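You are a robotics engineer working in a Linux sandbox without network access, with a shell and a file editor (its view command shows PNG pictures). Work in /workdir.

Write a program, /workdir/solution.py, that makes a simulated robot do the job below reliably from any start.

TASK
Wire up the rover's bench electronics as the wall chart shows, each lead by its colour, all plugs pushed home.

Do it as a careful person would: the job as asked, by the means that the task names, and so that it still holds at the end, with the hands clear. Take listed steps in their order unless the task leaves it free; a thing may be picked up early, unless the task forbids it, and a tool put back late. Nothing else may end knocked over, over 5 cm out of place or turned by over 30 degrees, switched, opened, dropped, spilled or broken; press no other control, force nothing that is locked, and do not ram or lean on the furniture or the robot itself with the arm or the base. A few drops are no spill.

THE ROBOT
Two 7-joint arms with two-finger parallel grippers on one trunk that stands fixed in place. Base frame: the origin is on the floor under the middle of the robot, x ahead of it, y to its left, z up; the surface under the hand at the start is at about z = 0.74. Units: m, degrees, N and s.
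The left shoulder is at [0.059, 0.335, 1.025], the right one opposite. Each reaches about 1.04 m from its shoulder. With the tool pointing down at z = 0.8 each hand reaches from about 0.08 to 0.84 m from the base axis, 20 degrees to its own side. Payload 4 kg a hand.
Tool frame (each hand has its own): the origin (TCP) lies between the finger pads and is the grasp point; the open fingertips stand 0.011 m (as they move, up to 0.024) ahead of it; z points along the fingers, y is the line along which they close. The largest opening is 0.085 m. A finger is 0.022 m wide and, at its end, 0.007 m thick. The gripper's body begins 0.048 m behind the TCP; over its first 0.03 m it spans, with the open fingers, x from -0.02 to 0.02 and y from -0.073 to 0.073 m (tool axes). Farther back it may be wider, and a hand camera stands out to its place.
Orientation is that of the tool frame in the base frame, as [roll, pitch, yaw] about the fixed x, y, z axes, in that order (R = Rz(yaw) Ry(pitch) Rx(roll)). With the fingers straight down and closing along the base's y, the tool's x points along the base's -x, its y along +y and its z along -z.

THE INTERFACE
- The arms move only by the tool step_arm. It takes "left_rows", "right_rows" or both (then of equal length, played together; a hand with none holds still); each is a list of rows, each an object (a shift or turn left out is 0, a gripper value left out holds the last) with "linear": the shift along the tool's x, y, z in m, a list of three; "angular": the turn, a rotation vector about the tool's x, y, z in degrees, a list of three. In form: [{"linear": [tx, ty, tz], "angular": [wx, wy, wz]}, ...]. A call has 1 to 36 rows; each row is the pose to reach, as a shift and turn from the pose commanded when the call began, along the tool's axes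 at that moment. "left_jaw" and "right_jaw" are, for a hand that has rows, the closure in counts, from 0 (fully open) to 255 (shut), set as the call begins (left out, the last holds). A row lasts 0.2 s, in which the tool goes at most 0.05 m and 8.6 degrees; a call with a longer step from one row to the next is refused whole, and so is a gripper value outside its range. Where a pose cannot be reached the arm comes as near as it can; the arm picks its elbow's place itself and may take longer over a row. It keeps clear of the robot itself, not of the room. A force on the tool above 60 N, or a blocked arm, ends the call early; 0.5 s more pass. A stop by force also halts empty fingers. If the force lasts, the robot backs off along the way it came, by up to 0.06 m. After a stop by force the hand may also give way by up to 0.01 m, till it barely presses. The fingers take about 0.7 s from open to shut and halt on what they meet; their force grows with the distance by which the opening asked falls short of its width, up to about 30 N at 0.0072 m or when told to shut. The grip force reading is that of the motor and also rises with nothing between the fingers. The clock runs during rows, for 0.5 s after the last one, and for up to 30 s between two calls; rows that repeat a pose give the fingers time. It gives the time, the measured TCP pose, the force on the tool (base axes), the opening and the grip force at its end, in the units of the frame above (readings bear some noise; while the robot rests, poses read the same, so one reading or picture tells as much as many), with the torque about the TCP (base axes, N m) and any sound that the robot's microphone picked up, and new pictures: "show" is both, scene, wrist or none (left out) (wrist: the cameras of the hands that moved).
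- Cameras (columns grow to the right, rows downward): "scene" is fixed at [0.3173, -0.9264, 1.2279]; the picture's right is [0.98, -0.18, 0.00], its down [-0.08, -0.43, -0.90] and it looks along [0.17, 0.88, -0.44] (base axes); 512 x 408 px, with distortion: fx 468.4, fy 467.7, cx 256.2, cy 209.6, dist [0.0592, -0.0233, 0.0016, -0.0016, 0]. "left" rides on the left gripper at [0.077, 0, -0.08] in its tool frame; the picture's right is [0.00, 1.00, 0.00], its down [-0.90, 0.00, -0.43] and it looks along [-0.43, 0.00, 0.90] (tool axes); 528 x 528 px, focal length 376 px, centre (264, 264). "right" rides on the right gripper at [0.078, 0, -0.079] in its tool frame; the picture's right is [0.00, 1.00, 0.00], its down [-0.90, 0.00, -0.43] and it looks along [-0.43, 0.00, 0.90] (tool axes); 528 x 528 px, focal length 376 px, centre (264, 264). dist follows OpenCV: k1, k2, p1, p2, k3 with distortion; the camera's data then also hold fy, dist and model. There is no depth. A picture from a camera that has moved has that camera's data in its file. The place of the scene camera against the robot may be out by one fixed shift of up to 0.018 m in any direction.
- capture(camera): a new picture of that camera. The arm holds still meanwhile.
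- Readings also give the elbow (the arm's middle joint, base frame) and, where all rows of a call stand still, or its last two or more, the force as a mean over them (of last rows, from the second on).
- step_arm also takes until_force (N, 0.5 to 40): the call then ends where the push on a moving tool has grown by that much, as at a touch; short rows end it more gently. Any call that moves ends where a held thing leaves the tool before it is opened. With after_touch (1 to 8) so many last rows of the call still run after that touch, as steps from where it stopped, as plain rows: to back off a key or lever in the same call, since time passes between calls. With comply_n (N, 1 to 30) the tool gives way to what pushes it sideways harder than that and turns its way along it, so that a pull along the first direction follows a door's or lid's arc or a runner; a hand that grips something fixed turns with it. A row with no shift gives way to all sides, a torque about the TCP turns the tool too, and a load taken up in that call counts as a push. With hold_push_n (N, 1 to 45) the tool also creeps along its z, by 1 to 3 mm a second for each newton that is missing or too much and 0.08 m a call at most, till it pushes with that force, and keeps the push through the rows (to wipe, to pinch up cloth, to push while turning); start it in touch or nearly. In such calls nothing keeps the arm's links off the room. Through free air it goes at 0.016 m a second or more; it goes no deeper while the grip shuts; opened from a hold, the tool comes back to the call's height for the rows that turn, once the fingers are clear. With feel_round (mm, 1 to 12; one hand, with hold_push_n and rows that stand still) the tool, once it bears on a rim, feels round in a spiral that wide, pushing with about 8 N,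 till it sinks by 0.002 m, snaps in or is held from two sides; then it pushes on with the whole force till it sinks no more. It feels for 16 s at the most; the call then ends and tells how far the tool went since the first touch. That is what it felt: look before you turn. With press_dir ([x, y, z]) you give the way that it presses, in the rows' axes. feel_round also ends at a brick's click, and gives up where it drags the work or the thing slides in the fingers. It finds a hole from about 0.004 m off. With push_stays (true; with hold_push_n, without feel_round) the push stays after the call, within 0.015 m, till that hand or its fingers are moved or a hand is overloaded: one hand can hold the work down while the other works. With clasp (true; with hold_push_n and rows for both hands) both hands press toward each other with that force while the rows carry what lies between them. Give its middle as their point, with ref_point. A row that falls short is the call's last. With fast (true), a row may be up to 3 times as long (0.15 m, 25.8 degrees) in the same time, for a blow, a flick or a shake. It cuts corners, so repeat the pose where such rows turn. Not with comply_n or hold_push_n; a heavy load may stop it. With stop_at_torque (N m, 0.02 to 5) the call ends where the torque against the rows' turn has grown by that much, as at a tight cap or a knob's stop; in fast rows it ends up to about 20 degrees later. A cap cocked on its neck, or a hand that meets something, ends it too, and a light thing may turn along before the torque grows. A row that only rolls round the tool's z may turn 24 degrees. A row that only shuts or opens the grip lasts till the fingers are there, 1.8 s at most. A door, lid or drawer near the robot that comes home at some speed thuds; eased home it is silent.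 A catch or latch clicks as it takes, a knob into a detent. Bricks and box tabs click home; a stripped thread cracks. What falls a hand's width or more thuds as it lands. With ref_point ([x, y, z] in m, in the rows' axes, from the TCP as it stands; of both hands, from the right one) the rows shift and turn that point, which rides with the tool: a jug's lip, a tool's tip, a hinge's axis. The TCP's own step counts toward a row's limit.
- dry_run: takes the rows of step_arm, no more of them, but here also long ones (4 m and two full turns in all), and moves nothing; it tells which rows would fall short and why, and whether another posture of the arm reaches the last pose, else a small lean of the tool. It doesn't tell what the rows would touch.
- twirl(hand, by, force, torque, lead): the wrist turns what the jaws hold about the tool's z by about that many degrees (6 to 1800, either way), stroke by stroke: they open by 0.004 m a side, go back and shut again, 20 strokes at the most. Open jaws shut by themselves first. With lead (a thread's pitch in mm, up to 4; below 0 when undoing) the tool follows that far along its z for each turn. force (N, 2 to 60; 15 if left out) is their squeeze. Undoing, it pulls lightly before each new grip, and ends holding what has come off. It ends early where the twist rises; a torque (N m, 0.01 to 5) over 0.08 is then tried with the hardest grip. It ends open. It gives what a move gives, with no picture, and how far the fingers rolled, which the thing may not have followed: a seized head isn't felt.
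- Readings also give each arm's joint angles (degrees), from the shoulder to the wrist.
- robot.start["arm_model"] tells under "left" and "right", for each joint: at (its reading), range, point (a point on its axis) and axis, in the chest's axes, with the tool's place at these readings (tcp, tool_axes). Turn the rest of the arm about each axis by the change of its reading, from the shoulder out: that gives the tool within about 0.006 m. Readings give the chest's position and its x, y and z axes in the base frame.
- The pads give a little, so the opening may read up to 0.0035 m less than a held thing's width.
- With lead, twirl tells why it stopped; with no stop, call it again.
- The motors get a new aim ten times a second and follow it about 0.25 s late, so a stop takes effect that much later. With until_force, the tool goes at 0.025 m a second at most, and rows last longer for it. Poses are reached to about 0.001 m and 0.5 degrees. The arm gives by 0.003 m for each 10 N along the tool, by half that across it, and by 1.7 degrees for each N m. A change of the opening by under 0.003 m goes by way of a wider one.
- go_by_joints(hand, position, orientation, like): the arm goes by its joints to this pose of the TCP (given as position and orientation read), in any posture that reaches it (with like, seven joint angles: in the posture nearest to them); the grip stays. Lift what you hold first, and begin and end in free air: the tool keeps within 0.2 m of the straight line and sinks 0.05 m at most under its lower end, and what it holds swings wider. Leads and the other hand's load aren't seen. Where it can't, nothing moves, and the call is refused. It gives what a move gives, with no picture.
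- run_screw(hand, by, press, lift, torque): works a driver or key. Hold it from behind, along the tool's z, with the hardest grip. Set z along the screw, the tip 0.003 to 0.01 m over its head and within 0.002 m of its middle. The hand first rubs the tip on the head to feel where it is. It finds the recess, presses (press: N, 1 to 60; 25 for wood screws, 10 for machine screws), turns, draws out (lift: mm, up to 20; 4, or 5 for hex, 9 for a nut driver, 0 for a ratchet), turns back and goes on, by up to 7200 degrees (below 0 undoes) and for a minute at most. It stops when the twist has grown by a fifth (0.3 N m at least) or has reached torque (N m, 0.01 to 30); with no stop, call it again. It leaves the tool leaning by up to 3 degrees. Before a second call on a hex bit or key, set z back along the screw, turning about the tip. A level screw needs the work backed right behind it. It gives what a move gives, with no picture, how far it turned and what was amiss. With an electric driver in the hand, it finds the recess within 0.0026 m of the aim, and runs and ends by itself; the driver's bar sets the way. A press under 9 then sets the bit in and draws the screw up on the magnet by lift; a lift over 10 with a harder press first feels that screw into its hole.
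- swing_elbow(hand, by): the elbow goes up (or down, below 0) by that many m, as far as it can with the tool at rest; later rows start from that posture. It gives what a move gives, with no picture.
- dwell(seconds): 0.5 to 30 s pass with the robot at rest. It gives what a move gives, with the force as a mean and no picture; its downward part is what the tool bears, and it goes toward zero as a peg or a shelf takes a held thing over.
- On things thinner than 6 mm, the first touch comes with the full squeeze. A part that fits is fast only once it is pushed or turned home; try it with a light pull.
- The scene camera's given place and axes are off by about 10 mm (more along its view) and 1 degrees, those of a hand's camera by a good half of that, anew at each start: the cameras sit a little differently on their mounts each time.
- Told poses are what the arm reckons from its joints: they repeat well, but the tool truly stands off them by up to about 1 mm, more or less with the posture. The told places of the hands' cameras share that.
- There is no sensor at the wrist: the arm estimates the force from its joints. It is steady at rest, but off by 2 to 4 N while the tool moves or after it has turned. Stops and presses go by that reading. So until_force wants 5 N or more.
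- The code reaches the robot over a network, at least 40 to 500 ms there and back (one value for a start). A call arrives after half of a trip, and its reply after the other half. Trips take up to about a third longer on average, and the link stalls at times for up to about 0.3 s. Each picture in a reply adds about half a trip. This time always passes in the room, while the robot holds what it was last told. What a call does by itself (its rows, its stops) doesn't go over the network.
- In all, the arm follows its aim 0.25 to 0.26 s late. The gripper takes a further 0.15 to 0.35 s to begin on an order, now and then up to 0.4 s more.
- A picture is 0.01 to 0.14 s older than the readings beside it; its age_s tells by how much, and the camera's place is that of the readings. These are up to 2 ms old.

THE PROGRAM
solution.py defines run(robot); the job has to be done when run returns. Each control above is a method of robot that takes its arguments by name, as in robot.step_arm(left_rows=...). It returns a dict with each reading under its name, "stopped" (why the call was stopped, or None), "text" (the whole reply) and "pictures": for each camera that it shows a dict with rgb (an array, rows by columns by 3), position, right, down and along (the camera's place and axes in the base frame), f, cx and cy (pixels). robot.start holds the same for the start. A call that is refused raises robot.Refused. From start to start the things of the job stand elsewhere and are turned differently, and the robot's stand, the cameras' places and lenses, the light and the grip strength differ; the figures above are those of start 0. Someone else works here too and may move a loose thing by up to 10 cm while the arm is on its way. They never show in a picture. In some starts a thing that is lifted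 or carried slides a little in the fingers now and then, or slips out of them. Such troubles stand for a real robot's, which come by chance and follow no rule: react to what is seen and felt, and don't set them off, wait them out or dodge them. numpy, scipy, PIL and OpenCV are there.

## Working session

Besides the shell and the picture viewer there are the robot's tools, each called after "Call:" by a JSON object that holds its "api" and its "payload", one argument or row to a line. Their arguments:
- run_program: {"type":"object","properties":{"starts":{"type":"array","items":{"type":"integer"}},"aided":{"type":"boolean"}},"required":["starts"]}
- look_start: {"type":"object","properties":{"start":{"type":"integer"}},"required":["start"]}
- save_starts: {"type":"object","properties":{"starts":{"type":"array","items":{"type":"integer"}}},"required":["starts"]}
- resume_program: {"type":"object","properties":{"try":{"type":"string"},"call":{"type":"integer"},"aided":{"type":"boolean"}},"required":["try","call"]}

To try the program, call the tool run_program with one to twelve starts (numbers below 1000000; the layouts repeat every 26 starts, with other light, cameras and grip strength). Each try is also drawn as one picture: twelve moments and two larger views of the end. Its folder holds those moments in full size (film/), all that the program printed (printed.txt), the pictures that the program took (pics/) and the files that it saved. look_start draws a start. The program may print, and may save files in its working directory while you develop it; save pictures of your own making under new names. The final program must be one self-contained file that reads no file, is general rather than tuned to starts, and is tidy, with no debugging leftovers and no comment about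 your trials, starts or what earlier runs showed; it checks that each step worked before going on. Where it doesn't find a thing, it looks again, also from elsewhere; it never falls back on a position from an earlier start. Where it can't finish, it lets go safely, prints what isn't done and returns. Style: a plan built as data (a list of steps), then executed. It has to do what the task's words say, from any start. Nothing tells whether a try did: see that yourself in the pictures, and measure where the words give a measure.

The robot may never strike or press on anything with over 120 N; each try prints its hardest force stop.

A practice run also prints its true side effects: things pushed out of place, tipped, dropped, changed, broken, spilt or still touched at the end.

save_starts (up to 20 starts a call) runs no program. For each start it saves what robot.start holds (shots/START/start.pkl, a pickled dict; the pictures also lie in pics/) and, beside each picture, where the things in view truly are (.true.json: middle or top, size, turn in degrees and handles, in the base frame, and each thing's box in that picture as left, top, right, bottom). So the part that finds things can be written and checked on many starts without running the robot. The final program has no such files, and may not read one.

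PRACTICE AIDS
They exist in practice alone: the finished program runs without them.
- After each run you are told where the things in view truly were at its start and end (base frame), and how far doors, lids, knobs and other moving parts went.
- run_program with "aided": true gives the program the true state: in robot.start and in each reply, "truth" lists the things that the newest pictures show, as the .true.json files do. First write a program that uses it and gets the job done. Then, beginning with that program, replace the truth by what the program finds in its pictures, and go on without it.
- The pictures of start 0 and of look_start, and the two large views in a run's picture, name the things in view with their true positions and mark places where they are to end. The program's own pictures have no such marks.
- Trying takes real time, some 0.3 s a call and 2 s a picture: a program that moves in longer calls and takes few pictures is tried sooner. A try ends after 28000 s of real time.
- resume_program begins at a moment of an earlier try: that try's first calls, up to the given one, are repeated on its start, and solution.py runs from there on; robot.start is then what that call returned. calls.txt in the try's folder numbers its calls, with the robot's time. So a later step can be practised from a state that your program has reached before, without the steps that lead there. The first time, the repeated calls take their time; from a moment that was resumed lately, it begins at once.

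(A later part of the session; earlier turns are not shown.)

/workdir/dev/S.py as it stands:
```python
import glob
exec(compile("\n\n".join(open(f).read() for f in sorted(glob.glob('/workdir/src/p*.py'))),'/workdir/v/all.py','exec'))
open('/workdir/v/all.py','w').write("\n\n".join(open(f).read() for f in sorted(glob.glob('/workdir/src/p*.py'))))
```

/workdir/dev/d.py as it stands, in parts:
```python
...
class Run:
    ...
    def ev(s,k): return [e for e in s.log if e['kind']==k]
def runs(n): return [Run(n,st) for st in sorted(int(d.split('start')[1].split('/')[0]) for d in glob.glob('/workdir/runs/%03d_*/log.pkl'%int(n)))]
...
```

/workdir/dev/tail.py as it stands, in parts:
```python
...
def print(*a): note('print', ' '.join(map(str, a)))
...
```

```bash
cd /workdir && cat src/p5_move.py src/p6_job.py
```

```text
# ---------------------------------------------------------------- planning one plug's move

FAR_SOCKET_COST = 0.6


def seat_pose(plug, grip, socket, yaw, row_yaw):
    """Where the tool stands, heading about for yaw, when the plug that it grips is home."""
    held = grip[1].T @ plug.rotation
    rotation = tool_rotation(yaw, 70, 180)
    rotation = turned(swing(rotation @ held[:, 2], -Z)) @ rotation
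    if plug.shape is USB:
        rotation = about(Z, 90 - (heading(rotation @ held[:, 1]) - row_yaw) % 180) @ rotation
    return socket.position - rotation @ grip[1].T @ (plug.position - grip[0]), rotation


def drawn_back(seat, back, up, droop):
    """A pose short of the seat and above it, with the fingers drooping by some degrees."""
    ahead = unit(seat[1][:, 2] * [1, 1, 0])
    return seat[0] - back * ahead + up * Z, about(np.cross(Z, ahead), droop) @ seat[1]


def overhead(pose):
    return shifted(pose, Z * max(0, TRAVEL_Z - pose[0][2]))


def way_in(seat):
    return [drawn_back(seat, 0.06, 0.06, 30), drawn_back(seat, 0.015, 0.035, 5)]


def way_out(seat):
    return [drawn_back(seat, 0.028, 0.012, 3), drawn_back(seat, 0.06, 0.05, 30),
            overhead(drawn_back(seat, 0.09, 0, 45))]


@dataclass(frozen=True, eq=False)
class Move:
    """One way to take a plug into a socket or, failing that, to a better place on the mat."""
    arm: Arm
    plug: Plug
    goal: Socket | Plug
    slant: float  # of the fingers toward the plug's tip
    yaw: float = 0  # of the tool at the socket
    spin: int = 0
    flip: float = 0  # 180 puts the camera over the plug's tip instead of over its cable
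    back: float = 0.005  # from the plug's front face to the fingers
    gap: float = 0.0015  # from the mat to the fingers
    opening: float = 0.032

    @cached_property
    def squared(self):
        """The plug once the pads have rolled it square; they meet a tipped USB plug half way."""
        plug = self.plug
        tilt = plug.roll / 2 if plug.shape is USB and abs(plug.roll) > 15 and not plug.on_edge else 0
        return replace(plug, rotation=lying(plug.yaw, plug.dip, tilt))

    @cached_property
    def grip(self):
        sine, cosine = np.sin(np.radians(self.slant)), np.cos(np.radians(self.slant))
        position = self.squared.place(-np.array([FINGER_TIP * cosine - 0.007, 0,
                                                 FINGER_TIP * sine + FINGER_HALF * cosine + self.back]))
        rotation = self.squared.rotation @ about(Y, 90 - self.slant) @ about(Z, self.flip)
        tips = position + CUBE * [FINGER_HALF, self.opening / 2 + 0.007, FINGER_TIP] @ rotation.T
        return position + Z * max(0, TABLE_Z + self.gap - tips[:, 2].min()), rotation

    @property
    def hover(self):
        return shifted(self.grip, 0.045 * Z)

    def release(self, bench):
        if isinstance(self.goal, Socket):
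            return seat_pose(self.squared, self.grip, self.goal, self.yaw, bench.yaw)
        turn = self.goal.rotation @ self.squared.rotation.T
        pose = self.goal.position + turn @ (self.grip[0] - self.plug.position), turn @ self.grip[1]
        return shifted(pose, Z * max(0, 0.002 - hand_clearance([pose], 0.028, bench.obstacles())))

    def carry(self, bench):
        """From the grip to the pose at which the plug is looked at, or let down."""
        lifted, release = shifted(self.grip, 0.07 * Z), self.release(bench)
        near = way_in(release)[0] if isinstance(self.goal, Socket) else shifted(release, 0.05 * Z)
        return [lifted] + blend(lifted, near, self.spin)

    def poses(self, bench):
        release = self.release(bench)
        if isinstance(self.goal, Socket):
            finish = way_in(release)[1:] + [release] + way_out(release)
        else:
            finish = [release, overhead(release)]
        return [overhead(self.grip), self.grip] + self.carry(bench) + finish


def insertions(arms, plugs, bench):
    """The ways to get one of a lead's loose plugs into a socket, with their costs.

    The first plug turns toward the second, which then stays flat on the mat.
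    """
    sockets = bench.of(plugs[0].colour, False)
    middle = np.mean([plug.middle for plug in plugs], 0)
    yaws = (0,) if plugs[0].shape is USB else (0, -20, 20, -40, 40)
    for arm, plug, socket, slant, yaw, spin in product(arms, plugs, sockets, (20, 12, 30), yaws, (1, -1)):
        if plug.on_edge:
            continue
        move = Move(arm, plug, socket, slant, yaw, spin)
        cost = (abs(slant - 20) / 25 + abs(yaw) / 80 - SIDE[arm.hand] * socket.position[1]
                + abs(twist(move.grip[1], move.release(bench)[1], spin)) / np.pi)
        if len(plugs) == 2:
            on_left = np.cross(plug.rotation[:, 2], plug.middle - middle)[2] > 0
            cost += 2 * (on_left != (spin > 0)) + FAR_SOCKET_COST * (on_left != (socket is sockets[0]))
            cost += 5 * (middle[0] - plug.middle[0])
        yield cost, move


def relayings(arms, plugs, bench):
    """The ways to lay a plug down afresh: on the open mat, and tipped onto its flat side."""
    plugged = bench.of(plugs[0].colour, True)
    anchor = (plugged or bench.of(plugs[0].colour, False))[0].position
    for arm, plug, bearing, slant, flip, back in product(
            arms, plugs, (180, 150, -150), (0, -20, 20, -40), (0, 180), (0.005, 0.018, 0.032)):
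        tipped = plug.on_edge and back < 0.02
        spot = np.r_[(anchor + 0.22 * about(Z, bearing) @ X)[:2], TABLE_Z + 0.013]
        for yaw, roll in product({bearing if plugged else plug.yaw, plug.yaw}, (55, -55) if tipped else (0,)):
            cost = (abs(wrapped(yaw - plug.yaw)) / 180 + abs(wrapped(yaw - bearing)) / 90
                    + abs(slant) / 40 + flip / 300 + 60 * back - SIDE[arm.hand] * spot[1])
            goal = replace(plug, position=spot, rotation=lying(yaw, 0, roll))
            yield cost + 0.3 * arm.random.random(), Move(arm, plug, goal, slant, flip=flip, back=back)


def choose_move(arms, plugs, others, bench):
    """The cheapest move that is clear and in reach, and the function that readies its arm."""
    @cache
    def boxes(plug):
        return bench.obstacles([other for other in others + plugs
                                if np.linalg.norm(other.middle - plug.middle) > 0.01])

    def clear(move, gap):
        if hand_clearance([move.grip, move.hover], move.opening, boxes(move.plug)) < gap:
            return False
        poses = move.poses(bench)
        return move.arm.chain.spans(poses) and hand_clearance(poses, 0.024, bench.obstacles()) > gap

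    for gap, ways, opening in product((0.001, -0.004), (insertions, relayings), (0.032, 0.024)):
        ranked = sorted(ways(arms, plugs, bench), key=lambda pair: pair[0])
        moves = (replace(move, opening=opening) for _, move in ranked)
        for move in islice((move for move in moves if clear(move, gap)), 10):
            approach = move.arm.approach(move.poses(bench), bench)
            if approach:
                return move, approach
    raise Setback(f"no {plugs[0].colour} plug can be gripped where it lies")
# ---------------------------------------------------------------- the job

class Job:
    def __init__(self, robot):
        self.link = Link(robot)
        self.left, self.right = self.arms = [Arm(self.link, hand) for hand in SIDE]
        self.working = None  # the arm that is out over the bench
        self.bench = None
        self.shots = []
        self.order = []
        self.last_seen = {}  # for each colour, where its loose plugs were last seen
        self.keep_shots(robot.start)

    # Finding out what is where.

    def keep_shots(self, reply):
        self.shots += [(arm.hand, reply["pictures"][arm.hand], arm.pose) for arm in self.arms]

    def views(self, shots):
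        arms = {arm.hand: arm for arm in self.arms}
        return [View(picture, arms[hand].mount, arms[hand].gains) for hand, picture, _ in shots]

    def look_with_both(self, x, y, z, apart, lean=0):
        paths = {arm: [(np.array([x, y + SIDE[arm.hand] * apart / 2, z]), tool_rotation(0, lean))]
                 for arm in self.arms}
        self.keep_shots(self.link.move(paths, show="wrist"))

    def survey(self, attempt):
        """Find the sockets, and calibrate the cameras on them."""
        for y in (-0.15, 0.1):
            self.look_with_both(0.44 + 0.02 * attempt, y, 1.06, 0.48)
        places = np.array([socket.position for socket in calibrate(self.shots)[1]])
        if not len(places):
            raise Setback("no sockets in sight")
        x, y = np.median(places[:, 0]), (places[0, 1] + places[-1, 1]) / 2
        for offset in np.linspace(0.18, -0.18, 4 + attempt):
            self.look_with_both(x - 0.06, y + offset, 0.9, 0.38, 15)
        mounts, sockets = calibrate(self.shots)
        for arm in self.arms:
            arm.mount = mounts[arm.hand]
            arm.gains = white_balance(self.views(s for s in self.shots if s[0] == arm.hand), sockets)
        self.bench = Bench(sockets)
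        if len(sockets) != 2 * len(COLOURS):
            raise Setback(f"{len(sockets)} sockets found")

    def find_leads(self, attempt):
        """Note where the leads lie, and order them so that none is pulled from under another."""
        bench = self.bench
        for offset in (-0.18, -0.06, 0.06, 0.18):
            self.look_with_both(bench.x - 0.24 + 0.02 * attempt, bench.y + offset, 1.05, 0.46)
        views = self.views(self.shots[-8:])
        covers = Counter()
        for view in views:
            masks = {colour: view.mask(colour) & ~bench.lookalikes(colour, view) for colour in COLOURS}
            for upper, lower in permutations(COLOURS, 2):
                covers[upper, lower] += lies_over(masks[upper], masks[lower])
        self.lead_views, self.covers = views, covers

    def read_chart(self, attempt):
        bench = self.bench
        arm = self.take_out(self.left if bench.y > 0 else self.right)
        pose = np.array([bench.x - 0.22 - 0.02 * attempt, bench.y, 1.15]), tool_rotation(0, 45)
        wiring = sight_wiring(arm.view_from([pose]))
        if len(wiring) != len(bench.sockets):
            raise Setback("the chart can't be read")
        for socket, colour in zip(bench.sockets, wiring):
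            socket.colour = colour
        if any(len({socket.shape for socket in bench.of(colour, False)}) > 1 for colour in wiring):
            raise Setback("the chart joins sockets of different kinds")
        spans = {}
        for colour in set(wiring):
            first, second = (socket.position for socket in bench.of(colour, False))
            plugs = bench.loose_plugs(colour, self.lead_views)
            self.last_seen[colour] = [plug.middle for plug in plugs]
            spans[colour] = np.linalg.norm(first - second)
        while spans:
            self.order.append(min(spans, key=lambda lower: spans[lower] + sum(
                max(0, self.covers[upper, lower] - self.covers[lower, upper]) for upper in spans)))
            del spans[self.order[-1]]

    def take_out(self, arm):
        """Make this the working arm; the other one gets out of its way."""
        for other in self.arms:
            if other is not arm:
                other.park(self.bench)
        self.working = arm
        return arm

    def look_at(self, spot, lean=0):
        """Two views from above, side by side."""
        arm = self.working
        if SIDE[arm.hand] * spot[1] < -0.04:
            arm = self.take_out(self.left if spot[1] > 0 else self.right)
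        target = np.array([min(spot[0], self.bench.x - 0.06), spot[1], TABLE_Z])
        rotations = [tool_rotation(0, lean + more, roll) for more in (0, 18) for roll in range(0, 360, 60)]
        for rotation in sorted(rotations, key=lambda r: np.linalg.norm(turn_of(r.T @ arm.pose[1]))):
            sides = (-0.06, 0.06) if arm.pose[0][1] < spot[1] else (0.06, -0.06)
            poses = [(target - 0.27 * rotation[:, 2] + side * Y, rotation) for side in sides]
            approach = (arm.chain.spans(poses)
                        and hand_clearance(poses, MAX_OPENING, self.bench.obstacles()) > 0.015
                        and arm.approach(poses, self.bench))
            if approach:
                approach()
                return [arm.view_from([pose], **arm.jaw(MAX_OPENING)) for pose in poses]
        return []

    def find_plugs(self, colour, attempt):
        """The lead's loose plugs and the views that show them; looks elsewhere if need be."""
        spots = self.last_seen[colour]
        if len(spots) == 2 and np.linalg.norm(spots[0] - spots[1]) < 0.15:
            spots = [np.mean(spots, 0)]
        sockets = np.mean([s.position for s in self.bench.sockets if s.colour == colour], 0)
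        spots = spots + [sockets + [x, y, 0] for x, y in
                         ((-0.08, 0), (-0.25, 0), (-0.12, 0.25), (-0.12, -0.25), (-0.26, 0.3), (-0.26, -0.3))]
        aside = min(attempt, 1) * 0.04 * about(Z, 130 * attempt) @ X
        views = []
        for tried, spot in enumerate(spots):
            views += self.look_at(spot + aside)
            plugs = self.bench.loose_plugs(colour, views)
            if len(plugs) == len(self.bench.of(colour, False)) or plugs and tried >= 2:
                self.last_seen[colour] = [plug.middle for plug in plugs]
                return plugs, views
        raise Setback(f"no loose {colour} plug in sight")

    # Handling a plug.

    def plug_in(self, colour, count, attempt):
        """See to it that count plugs of the lead are home."""
        bench = self.bench
        while len(bench.of(colour, True)) < count:
            plugs, views = self.find_plugs(colour, attempt)
            others = [plug for other in self.order if other != colour and bench.of(other, False)
                      for plug in bench.loose_plugs(other, views)]
            move, approach = choose_move(self.arms, plugs, others, bench)
            trailing = [plug.middle - move.goal.position for plug in plugs if plug is not move.plug]
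            self.take_out(move.arm)
            approach()
            move = self.aim(move, views)
            held = self.pick_up(move)
            self.last_seen[colour] = [move.goal.position + way * min(1, 0.28 / np.linalg.norm(way))
                                      for way in trailing]
            if not isinstance(move.goal, Socket):
                self.lay_down(move)
                raise Setback(f"a {colour} plug had to be laid down afresh")
            if not self.insert(move, held):
                move.arm.follow(move.carry(bench)[::-1], stride=0.025)
                self.lay_down(replace(move, goal=move.squared))
                raise Setback(f"the {colour} plug did not go home")

    def aim(self, move, views):
        """Look at the plug from close by, till the fingers hover right over it."""
        arm = move.arm
        near = [arm.view_from([shifted(move.grip, 0.11 * Z)], **arm.jaw(move.opening))]
        for _ in range(3):
            plug = fit_loose(move.plug, views + near)
            if fit_plug(plug, near[-1:], PINNED).match < 0.3:
                raise Setback(f"the {plug.colour} plug is not where it was")
            if plug.on_edge and isinstance(move.goal, Socket):
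                raise Setback(f"the {plug.colour} plug lies on its edge")
            move = replace(move, plug=plug, gap=0.005 if cable_beside(plug, near[-1]) else 0.0015)
            if np.linalg.norm(arm.pose[0] - move.hover[0]) < 0.005:
                break
            near.append(arm.view_from([move.hover]))
        if not arm.can_follow(move.poses(self.bench)[1:-1]):
            raise Setback(f"the {arm.hand} arm would fall short")
        return move

    def pick_up(self, move):
        """Grip the plug and carry it; gives the plug as it should be held then."""
        arm, plug = move.arm, move.squared
        arm.follow([shifted(move.grip, 0.02 * Z)], stride=0.015)
        arm.feel([move.grip], until_force=8)
        if np.linalg.norm(arm.pose[0] - move.grip[0]) > 0.004:
            raise Setback(f"something is in the way beside the {plug.colour} plug")
        arm.set_opening(0)
        if isinstance(move.goal, Socket):
            self.check_grip(arm, plug)
        gripped = arm.pose
        by_edges = arm.opening > plug.shape.width + 0.002
        centring = (gripped[0] - plug.middle) @ plug.rotation[:, 1]
        arm.follow(move.carry(self.bench), stride=0.025)
        return plug.nudged(np.r_[0, centring, 0, 0, 0, by_edges * np.pi / 4]).carried(gripped, arm.pose)

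    @staticmethod
    def check_grip(arm, plug):
        widest = plug.shape.width + (0.001 if plug.shape is USB else 0.006)
        if not plug.shape.width - 0.002 < arm.opening < widest:
            raise Setback(f"the {plug.colour} plug is not properly between the fingers")

    def insert(self, move, held):
        """Line the plug up over its socket and press it in; whether it went home."""
        arm, socket, bench = move.arm, move.goal, self.bench
        above = Z * (held.shape.tip + 0.004)
        for _ in range(2):
            self.check_grip(arm, held)
            held, seen_at = fit_held(held, arm.view()), arm.pose
            seat = seat_pose(held, seen_at, socket, move.yaw, bench.yaw)
            if hand_clearance([seat], arm.opening, bench.obstacles()) < -0.001:
                return False
            view = arm.view_from(way_in(seat)[1:] + [shifted(seat, above)], stride=0.015)
            held, seen_at = fit_held(held.carried(seen_at, arm.pose), view), arm.pose
            seat = seat_pose(held, seen_at, socket, move.yaw, bench.yaw)
            arm.follow([shifted(seat, above)])
            self.check_grip(arm, held)
            if self.press_home(arm, seat, socket):
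                socket.filled = True
                arm.set_opening(0.03)
                arm.follow(way_out(arm.pose), stride=0.03)
                return True
            arm.follow([shifted(arm.pose, above)] + way_in(seat)[::-1], stride=0.012)
            held = held.carried(seen_at, arm.pose)
        return False

    def press_home(self, arm, seat, socket):
        """Press down, feeling for the hole, and rock a plug that sticks; whether it snapped in."""
        snaps = self.link.snaps
        for rock in (0, 4, -8):
            if rock:
                turn = about(arm.pose[1][:, 1], rock)
                arm.feel([(socket.position + turn @ (arm.pose[0] - socket.position), turn @ arm.pose[1])])
            arm.feel([arm.pose] * 10, hold_push_n=24 if rock else 20, feel_round=5,
                     press_dir=(-Z @ arm.pose[1]).tolist())
            if self.link.snaps > snaps or arm.pose[0][2] > seat[0][2] + socket.shape.tip - 0.002:
                break
        return self.link.snaps > snaps

    def lay_down(self, move):
        arm, release = move.arm, move.release(self.bench)
        arm.follow([shifted(release, 0.02 * Z)], stride=0.02)
        arm.feel([release], until_force=6)
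        arm.set_opening(0.028)
        self.last_seen[move.plug.colour].append(move.goal.middle)

    def recover(self):
        """Let go, low over the mat, and rise clear of the bench."""
        for arm in self.arms:
            if arm.pose[0][2] < TRAVEL_Z - 0.03:
                arm.set_opening(max(arm.opening, 0.032))
                back = shifted(arm.pose, -0.025 * arm.pose[1][:, 2])
                upright = turned(0.6 * swing(back[1][:, 2], -Z)) @ back[1]
                arm.feel([back, overhead((back[0], upright))], stride=0.03)

    def inspect(self, attempt):
        """Look along the row: a socket whose hole shows has no plug in it."""
        bench = self.bench
        for offset in np.array([0.27, 0, -0.27]) * SIDE[self.working.hand]:
            for view in self.look_at([bench.x, bench.y + offset], 10):
                for pixel, _ in sight_sockets(view):
                    for socket in bench.sockets:
                        if np.linalg.norm(view.project(socket.position) - pixel) < 5:
                            socket.filled = False

    def withdraw(self, attempt):
        for arm in self.arms:
            arm.park(self.bench)


@dataclass(frozen=True)
class Step:
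    name: str
    action: Callable  # takes the number of the attempt, and raises Setback if it did not work
    tries: int = 3


def execute(plan, job):
    """Carry out the steps; whether all of them worked."""
    failed = False
    for step in plan:
        for attempt in range(step.tries):
            try:
                if attempt or failed:
                    job.recover()
                step.action(attempt)
                break
            except Setback as setback:
                print(f"{step.name}: {setback}")
        else:
            failed = True
    return not failed


def run(robot):
    job = Job(robot)
    preparation = [Step("find the sockets", job.survey), Step("find the leads", job.find_leads),
                   Step("read the chart", job.read_chart)]
    if not all(execute([step], job) for step in preparation):
        print("Not done: no lead is plugged in.")
        return
    wiring = [Step(f"plug in end {end} of the {colour} lead", partial(job.plug_in, colour, end), 4)
              for colour in job.order for end in (1, 2)]
    check = [Step("check the sockets", job.inspect)]
    execute(wiring + check + [Step("take the hands away", job.withdraw)], job)
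    missing = [socket.colour for socket in job.bench.sockets if not socket.filled]
    print(f"Not done: plugs not home: {', '.join(missing)}." if missing else "All plugs are home.")
```

Call:
{"api": "run_program", "payload": {
  "starts": [0,1,2,3,4,5,6,7,8,9,10,13],
  "aided": true
}}

```text
start 0: the program ran to its end; ended at 1031 s after 380 calls; force stops 0; side effects: none; picture: runs/012_start0/film.png
truly, at the start (base frame, m): purple patch lead middle [0.32, 0.251, 0.742]; purple plug middle [0.414, 0.316, 0.748], turned 104.0 degrees; purple plug middle [0.434, 0.238, 0.748], turned 104.0 degrees; orange patch lead middle [0.341, 0.085, 0.743]; orange plug middle [0.423, 0.164, 0.748], turned 114.0 degrees; orange plug middle [0.455, 0.091, 0.748], turned 114.0 degrees; red patch lead middle [0.367, -0.079, 0.744]; red plug middle [0.441, 0.007, 0.748], turned 120.0 degrees; red plug middle [0.481, -0.062, 0.748], turned 118.0 degrees; yellow patch lead middle [0.414, -0.153, 0.743]; yellow plug middle [0.518, -0.107, 0.748], turned 94.0 degrees; yellow plug middle [0.523, -0.187, 0.748], turned 93.0 degrees; blue patch lead middle [0.38, -0.36, 0.744]; blue plug middle [0.452, -0.269, 0.747], turned 121.0 degrees; blue plug middle [0.493, -0.337, 0.747], turned 121.0 degrees; green patch lead middle [0.381, -0.435, 0.744]
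truly, at the end (base frame, m): purple patch lead middle [0.629, 0.222, 0.839]; purple plug middle [0.633, 0.315, 0.796], turned 20.0 degrees; purple plug middle [0.634, 0.223, 0.791], turned -90.0 degrees; orange patch lead middle [0.569, -0.141, 0.802]; orange plug middle [0.498, -0.068, 0.748], turned -154.0 degrees; orange plug middle [0.634, -0.075, 0.791], turned -91.0 degrees; red patch lead middle [0.629, -0.022, 0.853]; red plug middle [0.633, 0.07, 0.8], turned -2.0 degrees; red plug middle [0.634, -0.023, 0.791], turned -91.0 degrees; yellow patch lead middle [0.627, -0.219, 0.816]; yellow plug middle [0.635, -0.126, 0.792], turned -83.0 degrees; yellow plug middle [0.634, -0.208, 0.791], turned -91.0 degrees; blue patch lead middle [0.618, -0.374, 0.813]; blue plug middle [0.634, -0.26, 0.79], turned -91.0 degrees; blue plug middle [0.634, -0.396, 0.799], turned -90.0 degrees; green patch lead middle [0.55, -0.431, 0.761]
Not done: plugs not home: orange, green, green.

start 1: the simulator could not run this start; take another

start 2: the program ran to its end; ended at 907 s after 332 calls; force stops 0; side effects: none; picture: runs/012_start2/film.png
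truly, at the start (base frame, m): purple patch lead middle [0.436, 0.461, 0.743]; purple plug middle [0.55, 0.466, 0.748], turned 72.0 degrees; purple plug middle [0.525, 0.39, 0.748], turned 72.0 degrees; orange patch lead middle [0.372, 0.235, 0.742]; orange plug middle [0.456, 0.31, 0.748], turned 111.0 degrees; orange plug middle [0.487, 0.235, 0.748], turned 111.0 degrees; red patch lead middle [0.469, 0.161, 0.743]; red plug middle [0.583, 0.173, 0.748], turned 74.0 degrees; red plug middle [0.562, 0.096, 0.748], turned 77.0 degrees; yellow patch lead middle [0.433, 0.02, 0.743]; yellow plug middle [0.544, 0.045, 0.748], turned 82.0 degrees; yellow plug middle [0.533, -0.034, 0.748], turned 82.0 degrees; blue patch lead middle [0.416, -0.123, 0.743]; blue plug middle [0.523, -0.078, 0.747], turned 92.0 degrees; blue plug middle [0.526, -0.158, 0.747], turned 92.0 degrees; green patch lead middle [0.412, -0.28, 0.743]
truly, at the end (base frame, m): purple patch lead middle [0.691, 0.419, 0.9]; purple plug middle [0.683, 0.373, 0.792], turned -90.0 degrees; purple plug middle [0.683, 0.465, 0.796], turned -139.0 degrees; orange patch lead middle [0.689, 0.197, 0.883]; orange plug middle [0.683, 0.076, 0.792], turned -20.0 degrees; orange plug middle [0.683, 0.317, 0.792], turned -90.0 degrees; red patch lead middle [0.706, 0.169, 0.899]; red plug middle [0.683, 0.127, 0.792], turned -89.0 degrees; red plug middle [0.683, 0.22, 0.801], turned -180.0 degrees; yellow patch lead middle [0.687, -0.017, 0.898]; yellow plug middle [0.683, -0.058, 0.792], turned -90.0 degrees; yellow plug middle [0.683, 0.023, 0.792], turned -178.0 degrees; blue patch lead middle [0.619, -0.13, 0.782]; blue plug middle [0.498, -0.021, 0.749], turned -47.0 degrees; blue plug middle [0.683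, -0.11, 0.79], turned -90.0 degrees; green patch lead middle [0.412, -0.28, 0.743]
Not done: plugs not home: green, blue, green.

start 3: the simulator could not run this start; take another

start 4: the program ran to its end; ended at 910 s after 376 calls; force stops 0; side effects: none; picture: runs/012_start4/film.png
truly, at the start (base frame, m): purple patch lead middle [0.453, 0.246, 0.743]; purple plug middle [0.56, 0.287, 0.748], turned 91.0 degrees; purple plug middle [0.56, 0.207, 0.748], turned 91.0 degrees; orange patch lead middle [0.358, 0.192, 0.741]; orange plug middle [0.469, 0.216, 0.748], turned 82.0 degrees; orange plug middle [0.458, 0.137, 0.748], turned 82.0 degrees; red patch lead middle [0.444, 0.078, 0.743]; red plug middle [0.554, 0.119, 0.748], turned 87.0 degrees; red plug middle [0.549, 0.039, 0.748], turned 87.0 degrees; yellow patch lead middle [0.471, -0.063, 0.743]; yellow plug middle [0.581, -0.033, 0.748], turned 85.0 degrees; yellow plug middle [0.574, -0.113, 0.748], turned 85.0 degrees; blue patch lead middle [0.406, -0.207, 0.743]; blue plug middle [0.515, -0.168, 0.747], turned 89.0 degrees; blue plug middle [0.514, -0.248, 0.747], turned 89.0 degrees; green patch lead middle [0.487, -0.489, 0.743]
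truly, at the end (base frame, m): purple patch lead middle [0.67, 0.296, 0.876]; purple plug middle [0.683, 0.365, 0.796], turned 20.0 degrees; purple plug middle [0.683, 0.273, 0.792], turned -90.0 degrees; orange patch lead middle [0.675, 0.115, 0.823]; orange plug middle [0.683, 0.217, 0.792], turned -89.0 degrees; orange plug middle [0.683, -0.025, 0.792], turned -178.0 degrees; red patch lead middle [0.676, 0.123, 0.824]; red plug middle [0.683, 0.12, 0.801], turned -89.0 degrees; red plug middle [0.683, 0.027, 0.792], turned -179.0 degrees; yellow patch lead middle [0.676, -0.09, 0.874]; yellow plug middle [0.684, -0.077, 0.791], turned -90.0 degrees; yellow plug middle [0.683, -0.158, 0.792], turned 179.0 degrees; blue patch lead middle [0.407, -0.208, 0.743]; blue plug middle [0.515, -0.168, 0.747], turned 89.0 degrees; blue plug middle [0.514, -0.246, 0.747], turned 91.0 degrees; green patch lead middle [0.661, -0.49, 0.789]
Not done: plugs not home: blue, green, blue.

start 5: the program ran to its end; ended at 998 s after 388 calls; force stops 0; side effects: none; picture: runs/012_start5/film.png
truly, at the start (base frame, m): purple patch lead middle [0.414, 0.289, 0.743]; purple plug middle [0.511, 0.349, 0.748], turned 102.0 degrees; purple plug middle [0.527, 0.271, 0.748], turned 102.0 degrees; orange patch lead middle [0.406, 0.125, 0.743]; orange plug middle [0.487, 0.189, 0.748], turned 119.0 degrees; orange plug middle [0.526, 0.12, 0.748], turned 119.0 degrees; red patch lead middle [0.372, 0.027, 0.743]; red plug middle [0.478, 0.068, 0.748], turned 91.0 degrees; red plug middle [0.479, -0.012, 0.748], turned 91.0 degrees; yellow patch lead middle [0.366, -0.144, 0.743]; yellow plug middle [0.466, -0.085, 0.748], turned 102.0 degrees;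 yellow plug middle [0.476, -0.162, 0.748], turned 101.0 degrees; blue patch lead middle [0.364, -0.248, 0.744]; blue plug middle [0.482, -0.247, 0.747], turned 71.0 degrees; blue plug middle [0.447, -0.328, 0.747], turned 65.0 degrees; green patch lead middle [0.289, -0.445, 0.738]
truly, at the end (base frame, m): purple patch lead middle [0.414, 0.289, 0.743]; purple plug middle [0.511, 0.349, 0.748], turned 102.0 degrees; purple plug middle [0.527, 0.271, 0.748], turned 102.0 degrees; orange patch lead middle [0.649, 0.043, 0.878]; orange plug middle [0.633, -0.075, 0.792], turned -1.0 degrees; orange plug middle [0.633, 0.167, 0.792], turned -90.0 degrees; red patch lead middle [0.662, 0.023, 0.897]; red plug middle [0.634, -0.023, 0.791], turned 0.0 degrees; red plug middle [0.633, 0.07, 0.801], turned -89.0 degrees; yellow patch lead middle [0.641, -0.174, 0.897]; yellow plug middle [0.633, -0.208, 0.792], turned 0.0 degrees; yellow plug middle [0.633, -0.127, 0.792], turned -90.0 degrees; blue patch lead middle [0.579, -0.39, 0.785]; blue plug middle [0.634, -0.396, 0.799], turned -90.0 degrees; blue plug middle [0.47, -0.508, 0.749], turned -66.0 degrees; green patch lead middle [0.587, -0.512, 0.788]
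Not done: plugs not home: purple, purple, blue, green.

start 6: the program ran to its end; ended at 793 s after 301 calls; force stops 0; side effects: none; picture: runs/012_start6/film.png
truly, at the start (base frame, m): purple patch lead middle [0.426, 0.291, 0.743]; purple plug middle [0.54, 0.28, 0.748], turned 64.0 degrees; purple plug middle [0.505, 0.208, 0.748], turned 64.0 degrees; orange patch lead middle [0.398, 0.025, 0.743]; orange plug middle [0.509, 0.048, 0.748], turned 81.0 degrees; orange plug middle [0.497, -0.031, 0.748], turned 81.0 degrees; red patch lead middle [0.406, -0.109, 0.743]; red plug middle [0.519, -0.094, 0.748], turned 77.0 degrees; red plug middle [0.501, -0.172, 0.748], turned 77.0 degrees; yellow patch lead middle [0.475, -0.207, 0.744]; yellow plug middle [0.581, -0.175, 0.748], turned 89.0 degrees; yellow plug middle [0.579, -0.255, 0.748], turned 89.0 degrees; blue patch lead middle [0.465, -0.367, 0.743]; blue plug middle [0.565, -0.309, 0.747], turned 100.0 degrees; blue plug middle [0.579, -0.387, 0.747], turned 100.0 degrees; green patch lead middle [0.42, -0.521, 0.743]
truly, at the end (base frame, m): purple patch lead middle [0.692, 0.22, 0.9]; purple plug middle [0.683, 0.173, 0.792], turned -90.0 degrees; purple plug middle [0.683, 0.265, 0.796], turned -159.0 degrees; orange patch lead middle [0.706, -0.007, 0.878]; orange plug middle [0.684, -0.125, 0.791], turned -90.0 degrees; orange plug middle [0.683, 0.117, 0.791], turned 179.0 degrees; red patch lead middle [0.722, -0.025, 0.891]; red plug middle [0.684, -0.073, 0.791], turned -90.0 degrees; red plug middle [0.683, 0.02, 0.801], turned 180.0 degrees; yellow patch lead middle [0.675, -0.208, 0.895]; yellow plug middle [0.684, -0.258, 0.791], turned -90.0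 degrees; yellow plug middle [0.684, -0.177, 0.791], turned -179.0 degrees; blue patch lead middle [0.635, -0.346, 0.781]; blue plug middle [0.552, -0.225, 0.747], turned -153.0 degrees; blue plug middle [0.684, -0.31, 0.79], turned -90.0 degrees; green patch lead middle [0.696, -0.44, 0.899]
Not done: plugs not home: blue.

start 7: the simulator could not run this start; take another

start 8: the simulator could not run this start; take another

start 9: the program ran to its end; ended at 1054 s after 340 calls; force stops 0; side effects: none; picture: runs/012_start9/film.png
truly, at the start (base frame, m): purple patch lead middle [0.468, 0.464, 0.743]; purple plug middle [0.581, 0.447, 0.748], turned 61.0 degrees; purple plug middle [0.542, 0.377, 0.748], turned 61.0 degrees; orange patch lead middle [0.42, 0.318, 0.743]; orange plug middle [0.534, 0.313, 0.748], turned 67.0 degrees; orange plug middle [0.503, 0.239, 0.748], turned 67.0 degrees; red patch lead middle [0.431, 0.04, 0.743]; red plug middle [0.512, 0.12, 0.748], turned 114.0 degrees; red plug middle [0.545, 0.047, 0.748], turned 114.0 degrees; yellow patch lead middle [0.441, -0.097, 0.75]; yellow plug middle [0.517, -0.013, 0.748], turned 116.0 degrees; yellow plug middle [0.552, -0.085, 0.748], turned 116.0 degrees; blue patch lead middle [0.37, -0.151, 0.742]; blue plug middle [0.481, -0.117, 0.747], turned 87.0 degrees; blue plug middle [0.476, -0.197, 0.747], turned 87.0 degrees; green patch lead middle [0.412, -0.275, 0.743]
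truly, at the end (base frame, m): purple patch lead middle [0.636, 0.458, 0.787]; purple plug middle [0.684, 0.415, 0.795], turned -70.0 degrees; purple plug middle [0.529, 0.36, 0.748], turned -128.0 degrees; orange patch lead middle [0.672, 0.166, 0.825]; orange plug middle [0.684, 0.267, 0.791], turned -89.0 degrees; orange plug middle [0.683, 0.025, 0.792], turned -179.0 degrees; red patch lead middle [0.689, 0.075, 0.85]; red plug middle [0.683, 0.17, 0.801], turned 0.0 degrees; red plug middle [0.684, 0.077, 0.792], turned -89.0 degrees; yellow patch lead middle [0.686, -0.121, 0.83]; yellow plug middle [0.683, -0.027, 0.791], turned -1.0 degrees; yellow plug middle [0.684, -0.108, 0.792], turned -91.0 degrees; blue patch lead middle [0.632, -0.128, 0.782]; blue plug middle [0.683, -0.16, 0.79], turned -90.0 degrees; blue plug middle [0.593, -0.261, 0.748], turned -7.0 degrees; green patch lead middle [0.666, -0.248, 0.812]
Not done: plugs not home: purple, blue.

start 10: the program ran to its end; ended at 954 s after 392 calls; force stops 0; side effects: none; picture: runs/012_start10/film.png
truly, at the start (base frame, m): purple patch lead middle [0.399, 0.381, 0.743]; purple plug middle [0.487, 0.454, 0.748], turned 109.0 degrees; purple plug middle [0.513, 0.378, 0.748], turned 109.0 degrees; orange patch lead middle [0.354, 0.268, 0.741]; orange plug middle [0.467, 0.259, 0.748], turned 65.0 degrees; orange plug middle [0.434, 0.187, 0.748], turned 65.0 degrees; red patch lead middle [0.446, 0.107, 0.743]; red plug middle [0.558, 0.13, 0.748], turned 81.0 degrees; red plug middle [0.546, 0.051, 0.748], turned 82.0 degrees; yellow patch lead middle [0.455, -0.022, 0.743]; yellow plug middle [0.563, 0.014, 0.748], turned 88.0 degrees; yellow plug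 middle [0.561, -0.066, 0.748], turned 88.0 degrees; blue patch lead middle [0.457, -0.169, 0.743]; blue plug middle [0.561, -0.119, 0.747], turned 95.0 degrees; blue plug middle [0.569, -0.199, 0.747], turned 95.0 degrees; green patch lead middle [0.389, -0.345, 0.743]
truly, at the end (base frame, m): purple patch lead middle [0.693, 0.322, 0.834]; purple plug middle [0.683, 0.415, 0.796], turned 20.0 degrees; purple plug middle [0.683, 0.323, 0.792], turned -89.0 degrees; orange patch lead middle [0.676, 0.166, 0.824]; orange plug middle [0.683, 0.267, 0.792], turned -89.0 degrees; orange plug middle [0.683, 0.025, 0.792], turned -180.0 degrees; red patch lead middle [0.68, 0.173, 0.842]; red plug middle [0.683, 0.17, 0.801], turned -89.0 degrees; red plug middle [0.683, 0.077, 0.792], turned -179.0 degrees; yellow patch lead middle [0.455, -0.022, 0.743]; yellow plug middle [0.563, 0.014, 0.748], turned 88.0 degrees; yellow plug middle [0.561, -0.066, 0.748], turned 88.0 degrees; blue patch lead middle [0.669, -0.383, 0.794]; blue plug middle [0.524, -0.431, 0.749], turned -52.0 degrees; blue plug middle [0.684, -0.296, 0.799], turned -90.0 degrees; green patch lead middle [0.637, -0.396, 0.783]
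Not done: plugs not home: yellow, yellow, blue, green.

start 13: the program ran to its end; ended at 840 s after 339 calls; force stops 0; side effects: none; picture: runs/012_start13/film.png
truly, at the start (base frame, m): purple patch lead middle [0.485, 0.418, 0.743]; purple plug middle [0.596, 0.39, 0.748], turned 56.0 degrees; purple plug middle [0.551, 0.324, 0.748], turned 56.0 degrees; orange patch lead middle [0.456, 0.205, 0.743]; orange plug middle [0.569, 0.219, 0.748], turned 77.0 degrees; orange plug middle [0.551, 0.141, 0.748], turned 77.0 degrees; red patch lead middle [0.471, 0.056, 0.743]; red plug middle [0.576, 0.099, 0.748], turned 92.0 degrees; red plug middle [0.579, 0.019, 0.748], turned 92.0 degrees; yellow patch lead middle [0.471, -0.101, 0.743]; yellow plug middle [0.579, -0.063, 0.748], turned 89.0 degrees; yellow plug middle [0.577, -0.143, 0.748], turned 89.0 degrees; blue patch lead middle [0.402, -0.289, 0.743]; blue plug middle [0.501, -0.229, 0.747], turned 101.0 degrees; blue plug middle [0.516, -0.307, 0.747], turned 101.0 degrees; green patch lead middle [0.419, -0.414, 0.743]
truly, at the end (base frame, m): purple patch lead middle [0.485, 0.418, 0.743]; purple plug middle [0.596, 0.39, 0.748], turned 56.0 degrees; purple plug middle [0.551, 0.324, 0.748], turned 56.0 degrees; orange patch lead middle [0.693, 0.05, 0.882]; orange plug middle [0.683, -0.075, 0.792], turned 1.0 degrees; orange plug middle [0.683, 0.167, 0.791], turned -90.0 degrees; red patch lead middle [0.707, 0.023, 0.898]; red plug middle [0.683, -0.023, 0.792], turned -1.0 degrees; red plug middle [0.683, 0.07, 0.8], turned -89.0 degrees; yellow patch lead middle [0.687, -0.172, 0.897]; yellow plug middle [0.684, -0.208, 0.791], turned -90.0 degrees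; yellow plug middle [0.684, -0.127, 0.791], turned -179.0 degrees; blue patch lead middle [0.633, -0.309, 0.786]; blue plug middle [0.488, -0.249, 0.749], turned -32.0 degrees; blue plug middle [0.684, -0.26, 0.79], turned -89.0 degrees; green patch lead middle [0.633, -0.456, 0.785]
Not done: plugs not home: purple, purple, green, blue.
```

```bash
cd /workdir && ls runs | tail -15 && ls runs/012_start1 runs/012_start0 2>&1 | head -30; cat dev/d.py dev/ev.py dev/pv.py; cat > dev/pr.py <<'E'
import sys; from d import *
for r in runs(int(sys.argv[1])):
    print('== start', r.st, 'end %.0f' % r.log[-1]['clock'], r.order)
    for e in r.ev('print'): print('  %.0f' % e['clock'], e['text'][-230:].replace('plug in end ','').replace(' of the','').replace(' lead:',':'))
E
./py dev/pr.py 12
```

```text
010_start25
011_start1
011_start22
012_start0
012_start1
012_start10
012_start13
012_start2
012_start3
012_start4
012_start5
012_start6
012_start7
012_start8
012_start9
runs/012_start0:
calls.txt
film
film.png
log.pkl
pics
printed.txt
solution.py

runs/012_start1:
pics
printed.txt
solution.py
from u import *
from S import *
def draw(view,plugs,size=260,r=0.035,txt=''):
    c=view.project(plugs[0].middle);R=r*view.scale(plugs[0].middle);im=crop((view.rgb*view.gains).clip(0,255).astype(np.uint8)[:,:,::-1],*c,R,size);s=size/2/R
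    for pl in plugs:
        P,D,N=outline(pl,view);px=view.project(pl.place(P))+N*D[:,None]*view.scale(pl.place(P))[:,None]
        for q in np.vstack([px,view.project(pl.along([pl.shape.tip]))]):cv2.circle(im,tuple((((q-c)*s+size/2)*16).astype(int)),20,(255,255,255),-1,cv2.LINE_AA,4)
    cv2.putText(im,txt+' %.2f'%plugs[0].match,(3,14),0,.5,(0,255,255),1);return im
def pose(r,h): return np.array(r[h+'_position']),Ro.from_euler('xyz',r[h+'_orientation'],degrees=True).as_matrix()
class Run:
    def __init__(s,n,st):
        s.dir='/workdir/runs/%03d_start%d'%(int(n),int(st));s.__dict__.update(pickle.load(open(s.dir+'/log.pkl','rb')));s.st=int(st)
    def pic(s,i):
        p=dict(s.pics[i]);p['rgb']=cv2.imdecode(np.frombuffer(p['rgb'],np.uint8),1);return p
    def view(s,i):
        p=s.pic(i);return View(p,*s.cal[p['camera']])
    def bench(s): return Bench([Socket(p,USB if u else BARREL,c) for p,u,c,f in s.sockets])
    def ev(s,k): return [e for e in s.log if e['kind']==k]
def runs(n): return [Run(n,st) for st in sorted(int(d.split('start')[1].split('/')[0]) for d in glob.glob('/workdir/runs/%03d_*/log.pkl'%int(n)))]
def P(d): return Plug(d['colour'],USB if d['usb'] else BARREL,d['position'],d['rotation'],d['match'])
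from d import *
# ev.py run start [t0 t1] [calls]
r=Run(*sys.argv[1:3]);t0,t1=map(float,sys.argv[3:5]) if len(sys.argv)>4 else (0,1e9);full=len(sys.argv)>5
for e in r.log:
    if not t0<=e['clock']<=t1:continue
    if e['kind']=='call':
        a,q=e['args'],e['reply'];h=a.get('hand') or ('left' if 'left_rows' in a else 'right')
        if 'clock' not in q:
            if 'short' in q['text']:print('   dry',q['text'][:170])
        elif full or 'hold_push_n' in a or q.get('stopped') or q.get('heard'):
            print('%4.0f'%e['clock'],'#%d'%e['n'],e['text'][:4],h[0],np.round(q[h+'_position'],3),'w',q[h+'_width'],*(['F',np.round(q[h+'_force']).astype(int),'q',np.round(q[h+'_joint angles']).astype(int),'p%d'%(e['pic']-1)] if full else []),(q.get('stopped') or '').split('):')[-1].split(';')[0][:40],q.get('heard',''),*[v for k,v in q.items() if 'went' in k],*['SHORT' for k in q if 'out of reach' in k])
    else:print('%4.0f'%e['clock'],e['kind'],e['text'],e.get('views',''))
from d import *
# pv.py run cols scale start:idx,idx ...
ims=[]
for a in sys.argv[4:]:
    st,ids=a.split(':');r=Run(sys.argv[1],st)
    for i in ids.split(','):
        z=i.endswith('z');i=int(i.rstrip('z'))
        pl=[P(p) for e in r.log if i in e.get('views',()) for p in e['plugs']]
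        if z: im=draw(r.view(i),pl,528,txt=f'{st}:{i}')
        else:
            im=r.pic(i)['rgb'][:,:,::-1].copy();cv2.putText(im,f'{st}:{i}',(5,25),0,.8,(0,255,255),2)
            for p in pl:
                a,b=r.view(i).project(p.along([-.028,.01])).astype(int);cv2.arrowedLine(im,tuple(a),tuple(b),(255,255,255),1)
        ims.append(im)
mont(ims,int(sys.argv[2]),scale=float(sys.argv[3]))
== start 0 end 1031 ['purple', 'blue', 'green', 'orange', 'red', 'yellow']
  0 variant 0.6
  143 1 blue: go_by_joints was refused: it found no way there; nothing moved
  150 1 blue: go_by_joints was refused: it found no way there; nothing moved
  158 1 blue: go_by_joints was refused: it found no way there; nothing moved
  171 1 blue: go_by_joints was refused: it found no way there; nothing moved
  178 2 blue: go_by_joints was refused: it found no way there; nothing moved
  384 1 green: stopped in row 9 (right hand): the held thing left the tool; the commanded pose is now the measured one
  423 1 green: the right arm would fall short
  442 1 green: the right arm would fall short
  461 1 green: the right arm would fall short
  485 2 green: the right arm would fall short
  510 2 green: the right arm would fall short
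  530 2 green: the right arm would fall short
  558 2 green: the right arm would fall short
  672 2 orange: a orange plug had to be laid down afresh
  703 2 orange: a orange plug had to be laid down afresh
  732 2 orange: a orange plug had to be laid down afresh
  773 2 orange: something is in the way beside the orange plug
  854 2 red: something is in the way beside the red plug
  1031 Not done: plugs not home: orange, green, green.
== start 2 end 907 ['yellow', 'purple', 'blue', 'green', 'orange', 'red']
  0 variant -0.6
  300 1 blue: go_by_joints was refused: it found no way there; nothing moved
  390 2 blue: a blue plug had to be laid down afresh
  422 2 blue: a blue plug had to be laid down afresh
  468 2 blue: a blue plug had to be laid down afresh
  499 2 blue: a blue plug had to be laid down afresh
  525 1 green: go_by_joints was refused: it found no way there; nothing moved
  544 1 green: go_by_joints was refused: it found no way there; nothing moved
  563 1 green: go_by_joints was refused: it found no way there; nothing moved
  581 1 green: go_by_joints was refused: it found no way there; nothing moved
  600 2 green: go_by_joints was refused: it found no way there; nothing moved
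  621 2 green: go_by_joints was refused: it found no way there; nothing moved
  639 2 green: go_by_joints was refused: it found no way there; nothing moved
  657 2 green: go_by_joints was refused: it found no way there; nothing moved
  874 check the sockets: go_by_joints was refused: it found no way there; nothing moved
  907 Not done: plugs not home: green, blue, green.
== start 4 end 910 ['yellow', 'red', 'blue', 'green', 'orange', 'purple']
  0 variant 0.6
  301 1 blue: the right arm would fall short
  319 1 blue: the right arm would fall short
  335 1 blue: the right arm would fall short
  351 1 blue: the right arm would fall short
  370 2 blue: the right arm would fall short
  388 2 blue: the right arm would fall short
  406 2 blue: the right arm would fall short
  424 2 blue: the right arm would fall short
  522 2 green: a green plug had to be laid down afresh
  553 2 green: a green plug had to be laid down afresh
  584 2 green: a green plug had to be laid down afresh
  620 2 green: a green plug had to be laid down afresh
  723 1 purple: go_by_joints was refused: it found no way there; nothing moved
  748 1 purple: the left arm would fall short
  763 1 purple: the left arm would fall short
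  778 1 purple: the left arm would fall short
  793 2 purple: the left arm would fall short
  910 Not done: plugs not home: blue, green, blue.
== start 5 end 998 ['yellow', 'purple', 'red', 'blue', 'green', 'orange']
  0 variant -0.6
  136 1 purple: go_by_joints was refused: it found no way there; nothing moved
  169 1 purple: the left arm would fall short
  185 1 purple: the left arm would fall short
  201 1 purple: the left arm would fall short
  287 2 purple: the left arm would fall short
  303 2 purple: the left arm would fall short
  320 2 purple: the left arm would fall short
  336 2 purple: the left arm would fall short
  350 1 red: go_by_joints was refused: it found no way there; nothing moved
  482 1 blue: go_by_joints was refused: it found no way there; nothing moved
  566 2 blue: a blue plug had to be laid down afresh
  604 2 blue: a blue plug had to be laid down afresh
  620 2 blue: go_by_joints was refused: it found no way there; nothing moved
  648 2 blue: the blue plug lies on its edge
  665 1 green: go_by_joints was refused: it found no way there; nothing moved
  768 2 green: a green plug had to be laid down afresh
  798 2 green: a green plug had to be laid down afresh
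  828 2 green: a green plug had to be laid down afresh
  860 2 green: a green plug had to be laid down afresh
  998 Not done: plugs not home: purple, purple, blue, green.
== start 6 end 793 ['yellow', 'purple', 'blue', 'green', 'orange', 'red']
  0 variant -0.6
  369 2 blue: a blue plug had to be laid down afresh
  404 2 blue: a blue plug had to be laid down afresh
  433 2 blue: the blue plug lies on its edge
  461 2 blue: a blue plug had to be laid down afresh
  764 check the sockets: go_by_joints was refused: it found no way there; nothing moved
  793 Not done: plugs not home: blue.
== start 9 end 1053 ['yellow', 'purple', 'red', 'blue', 'green', 'orange']
  0 variant 0.6
  173 1 purple: go_by_joints was refused: it found no way there; nothing moved
  356 2 purple: a purple plug had to be laid down afresh
  390 2 purple: a purple plug had to be laid down afresh
  430 2 purple: a purple plug had to be laid down afresh
  480 2 purple: a purple plug had to be laid down afresh
  699 2 blue: the blue plug lies on its edge
  717 2 blue: the blue plug lies on its edge
  762 2 blue: a blue plug had to be laid down afresh
  799 2 blue: a blue plug had to be laid down afresh
  1053 Not done: plugs not home: purple, blue.
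== start 10 end 954 ['yellow', 'purple', 'red', 'blue', 'green', 'orange']
  0 variant 0.6
  72 1 yellow: the right arm would fall short
  88 1 yellow: the right arm would fall short
  102 1 yellow: the right arm would fall short
  119 1 yellow: the right arm would fall short
  133 2 yellow: the right arm would fall short
  147 2 yellow: the right arm would fall short
  161 2 yellow: the right arm would fall short
  185 2 yellow: the right arm would fall short
  536 2 blue: a blue plug had to be laid down afresh
  566 2 blue: a blue plug had to be laid down afresh
  597 2 blue: the blue plug lies on its edge
  626 2 blue: a blue plug had to be laid down afresh
  707 2 green: a green plug had to be laid down afresh
  737 2 green: a green plug had to be laid down afresh
  766 2 green: a green plug had to be laid down afresh
  809 2 green: a green plug had to be laid down afresh
  924 check the sockets: go_by_joints was refused: it found no way there; nothing moved
  954 Not done: plugs not home: yellow, yellow, blue, green.
== start 13 end 838 ['yellow', 'purple', 'red', 'blue', 'green', 'orange']
  0 variant -0.6
  149 1 purple: go_by_joints was refused: it found no way there; nothing moved
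  158 1 purple: go_by_joints was refused: it found no way there; nothing moved
  168 1 purple: go_by_joints was refused: it found no way there; nothing moved
  173 1 purple: go_by_joints was refused: it found no way there; nothing moved
  179 2 purple: go_by_joints was refused: it found no way there; nothing moved
  183 2 purple: go_by_joints was refused: it found no way there; nothing moved
  196 2 purple: go_by_joints was refused: it found no way there; nothing moved
  203 2 purple: go_by_joints was refused: it found no way there; nothing moved
  390 2 blue: the blue plug lies on its edge
  434 2 blue: a blue plug had to be laid down afresh
  466 2 blue: a blue plug had to be laid down afresh
  496 2 blue: a blue plug had to be laid down afresh
  589 2 green: a green plug had to be laid down afresh
  622 2 green: the green plug lies on its edge
  672 2 green: a green plug had to be laid down afresh
  711 2 green: a green plug had to be laid down afresh
  829 check the sockets: go_by_joints was refused: it found no way there; nothing moved
  834 check the sockets: go_by_joints was refused: it found no way there; nothing moved
  838 check the sockets: go_by_joints was refused: it found no way there; nothing moved
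  838 take the hands away: go_by_joints was refused: it found no way there; nothing moved
  838 take the hands away: go_by_joints was refused: it found no way there; nothing moved
  838 take the hands away: go_by_joints was refused: it found no way there; nothing moved
  838 Not done: plugs not home: purple, purple, green, blue.
```

```bash
cd /workdir && for s in 1 3 7 8; do echo "== $s"; cat runs/012_start$s/printed.txt | tail -5; ls -la --time-style=full-iso runs/012_start$s/pics | tail -2; ls runs/012_start$s/pics | wc -l; done; for s in 0 2 4 5 6 9 10 13; do ls -la --time-style=full-iso runs/012_start$s/log.pkl; done; free -g; nproc
```

```text
== 1
-rw-r--r-- 1 agent agent    204 1970-01-01 00:00:00.000000000 +0000 117_right.json
-rw-r--r-- 1 agent agent 454082 1970-01-01 00:00:00.000000000 +0000 117_right.png
116
== 3
-rw-r--r-- 1 agent agent    200 1970-01-01 00:00:00.000000000 +0000 078_right.json
-rw-r--r-- 1 agent agent 383378 1970-01-01 00:00:00.000000000 +0000 078_right.png
102
== 7
-rw-r--r-- 1 agent agent    198 1970-01-01 00:00:00.000000000 +0000 098_left.json
-rw-r--r-- 1 agent agent 373841 1970-01-01 00:00:00.000000000 +0000 098_left.png
88
== 8
-rw-r--r-- 1 agent agent    199 1970-01-01 00:00:00.000000000 +0000 113_left.json
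-rw-r--r-- 1 agent agent 410749 1970-01-01 00:00:00.000000000 +0000 113_left.png
116
-rw-r--r-- 1 agent agent 57830329 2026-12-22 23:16:47.673095855 +0000 runs/012_start0/log.pkl
-rw-r--r-- 1 agent agent 48345214 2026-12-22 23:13:35.945088848 +0000 runs/012_start2/log.pkl
-rw-r--r-- 1 agent agent 52311407 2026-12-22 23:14:28.713090777 +0000 runs/012_start4/log.pkl
-rw-r--r-- 1 agent agent 56982417 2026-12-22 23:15:51.161093790 +0000 runs/012_start5/log.pkl
-rw-r--r-- 1 agent agent 38789653 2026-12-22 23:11:20.265083889 +0000 runs/012_start6/log.pkl
-rw-r--r-- 1 agent agent 42801735 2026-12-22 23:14:49.177091525 +0000 runs/012_start9/log.pkl
-rw-r--r-- 1 agent agent 52955227 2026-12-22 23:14:48.345091494 +0000 runs/012_start10/log.pkl
-rw-r--r-- 1 agent agent 42328761 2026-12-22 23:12:20.485086090 +0000 runs/012_start13/log.pkl
               total        used        free      shared  buff/cache   available
Mem:               3           0           2           0           0           3
Swap:              0           0           0
2
```

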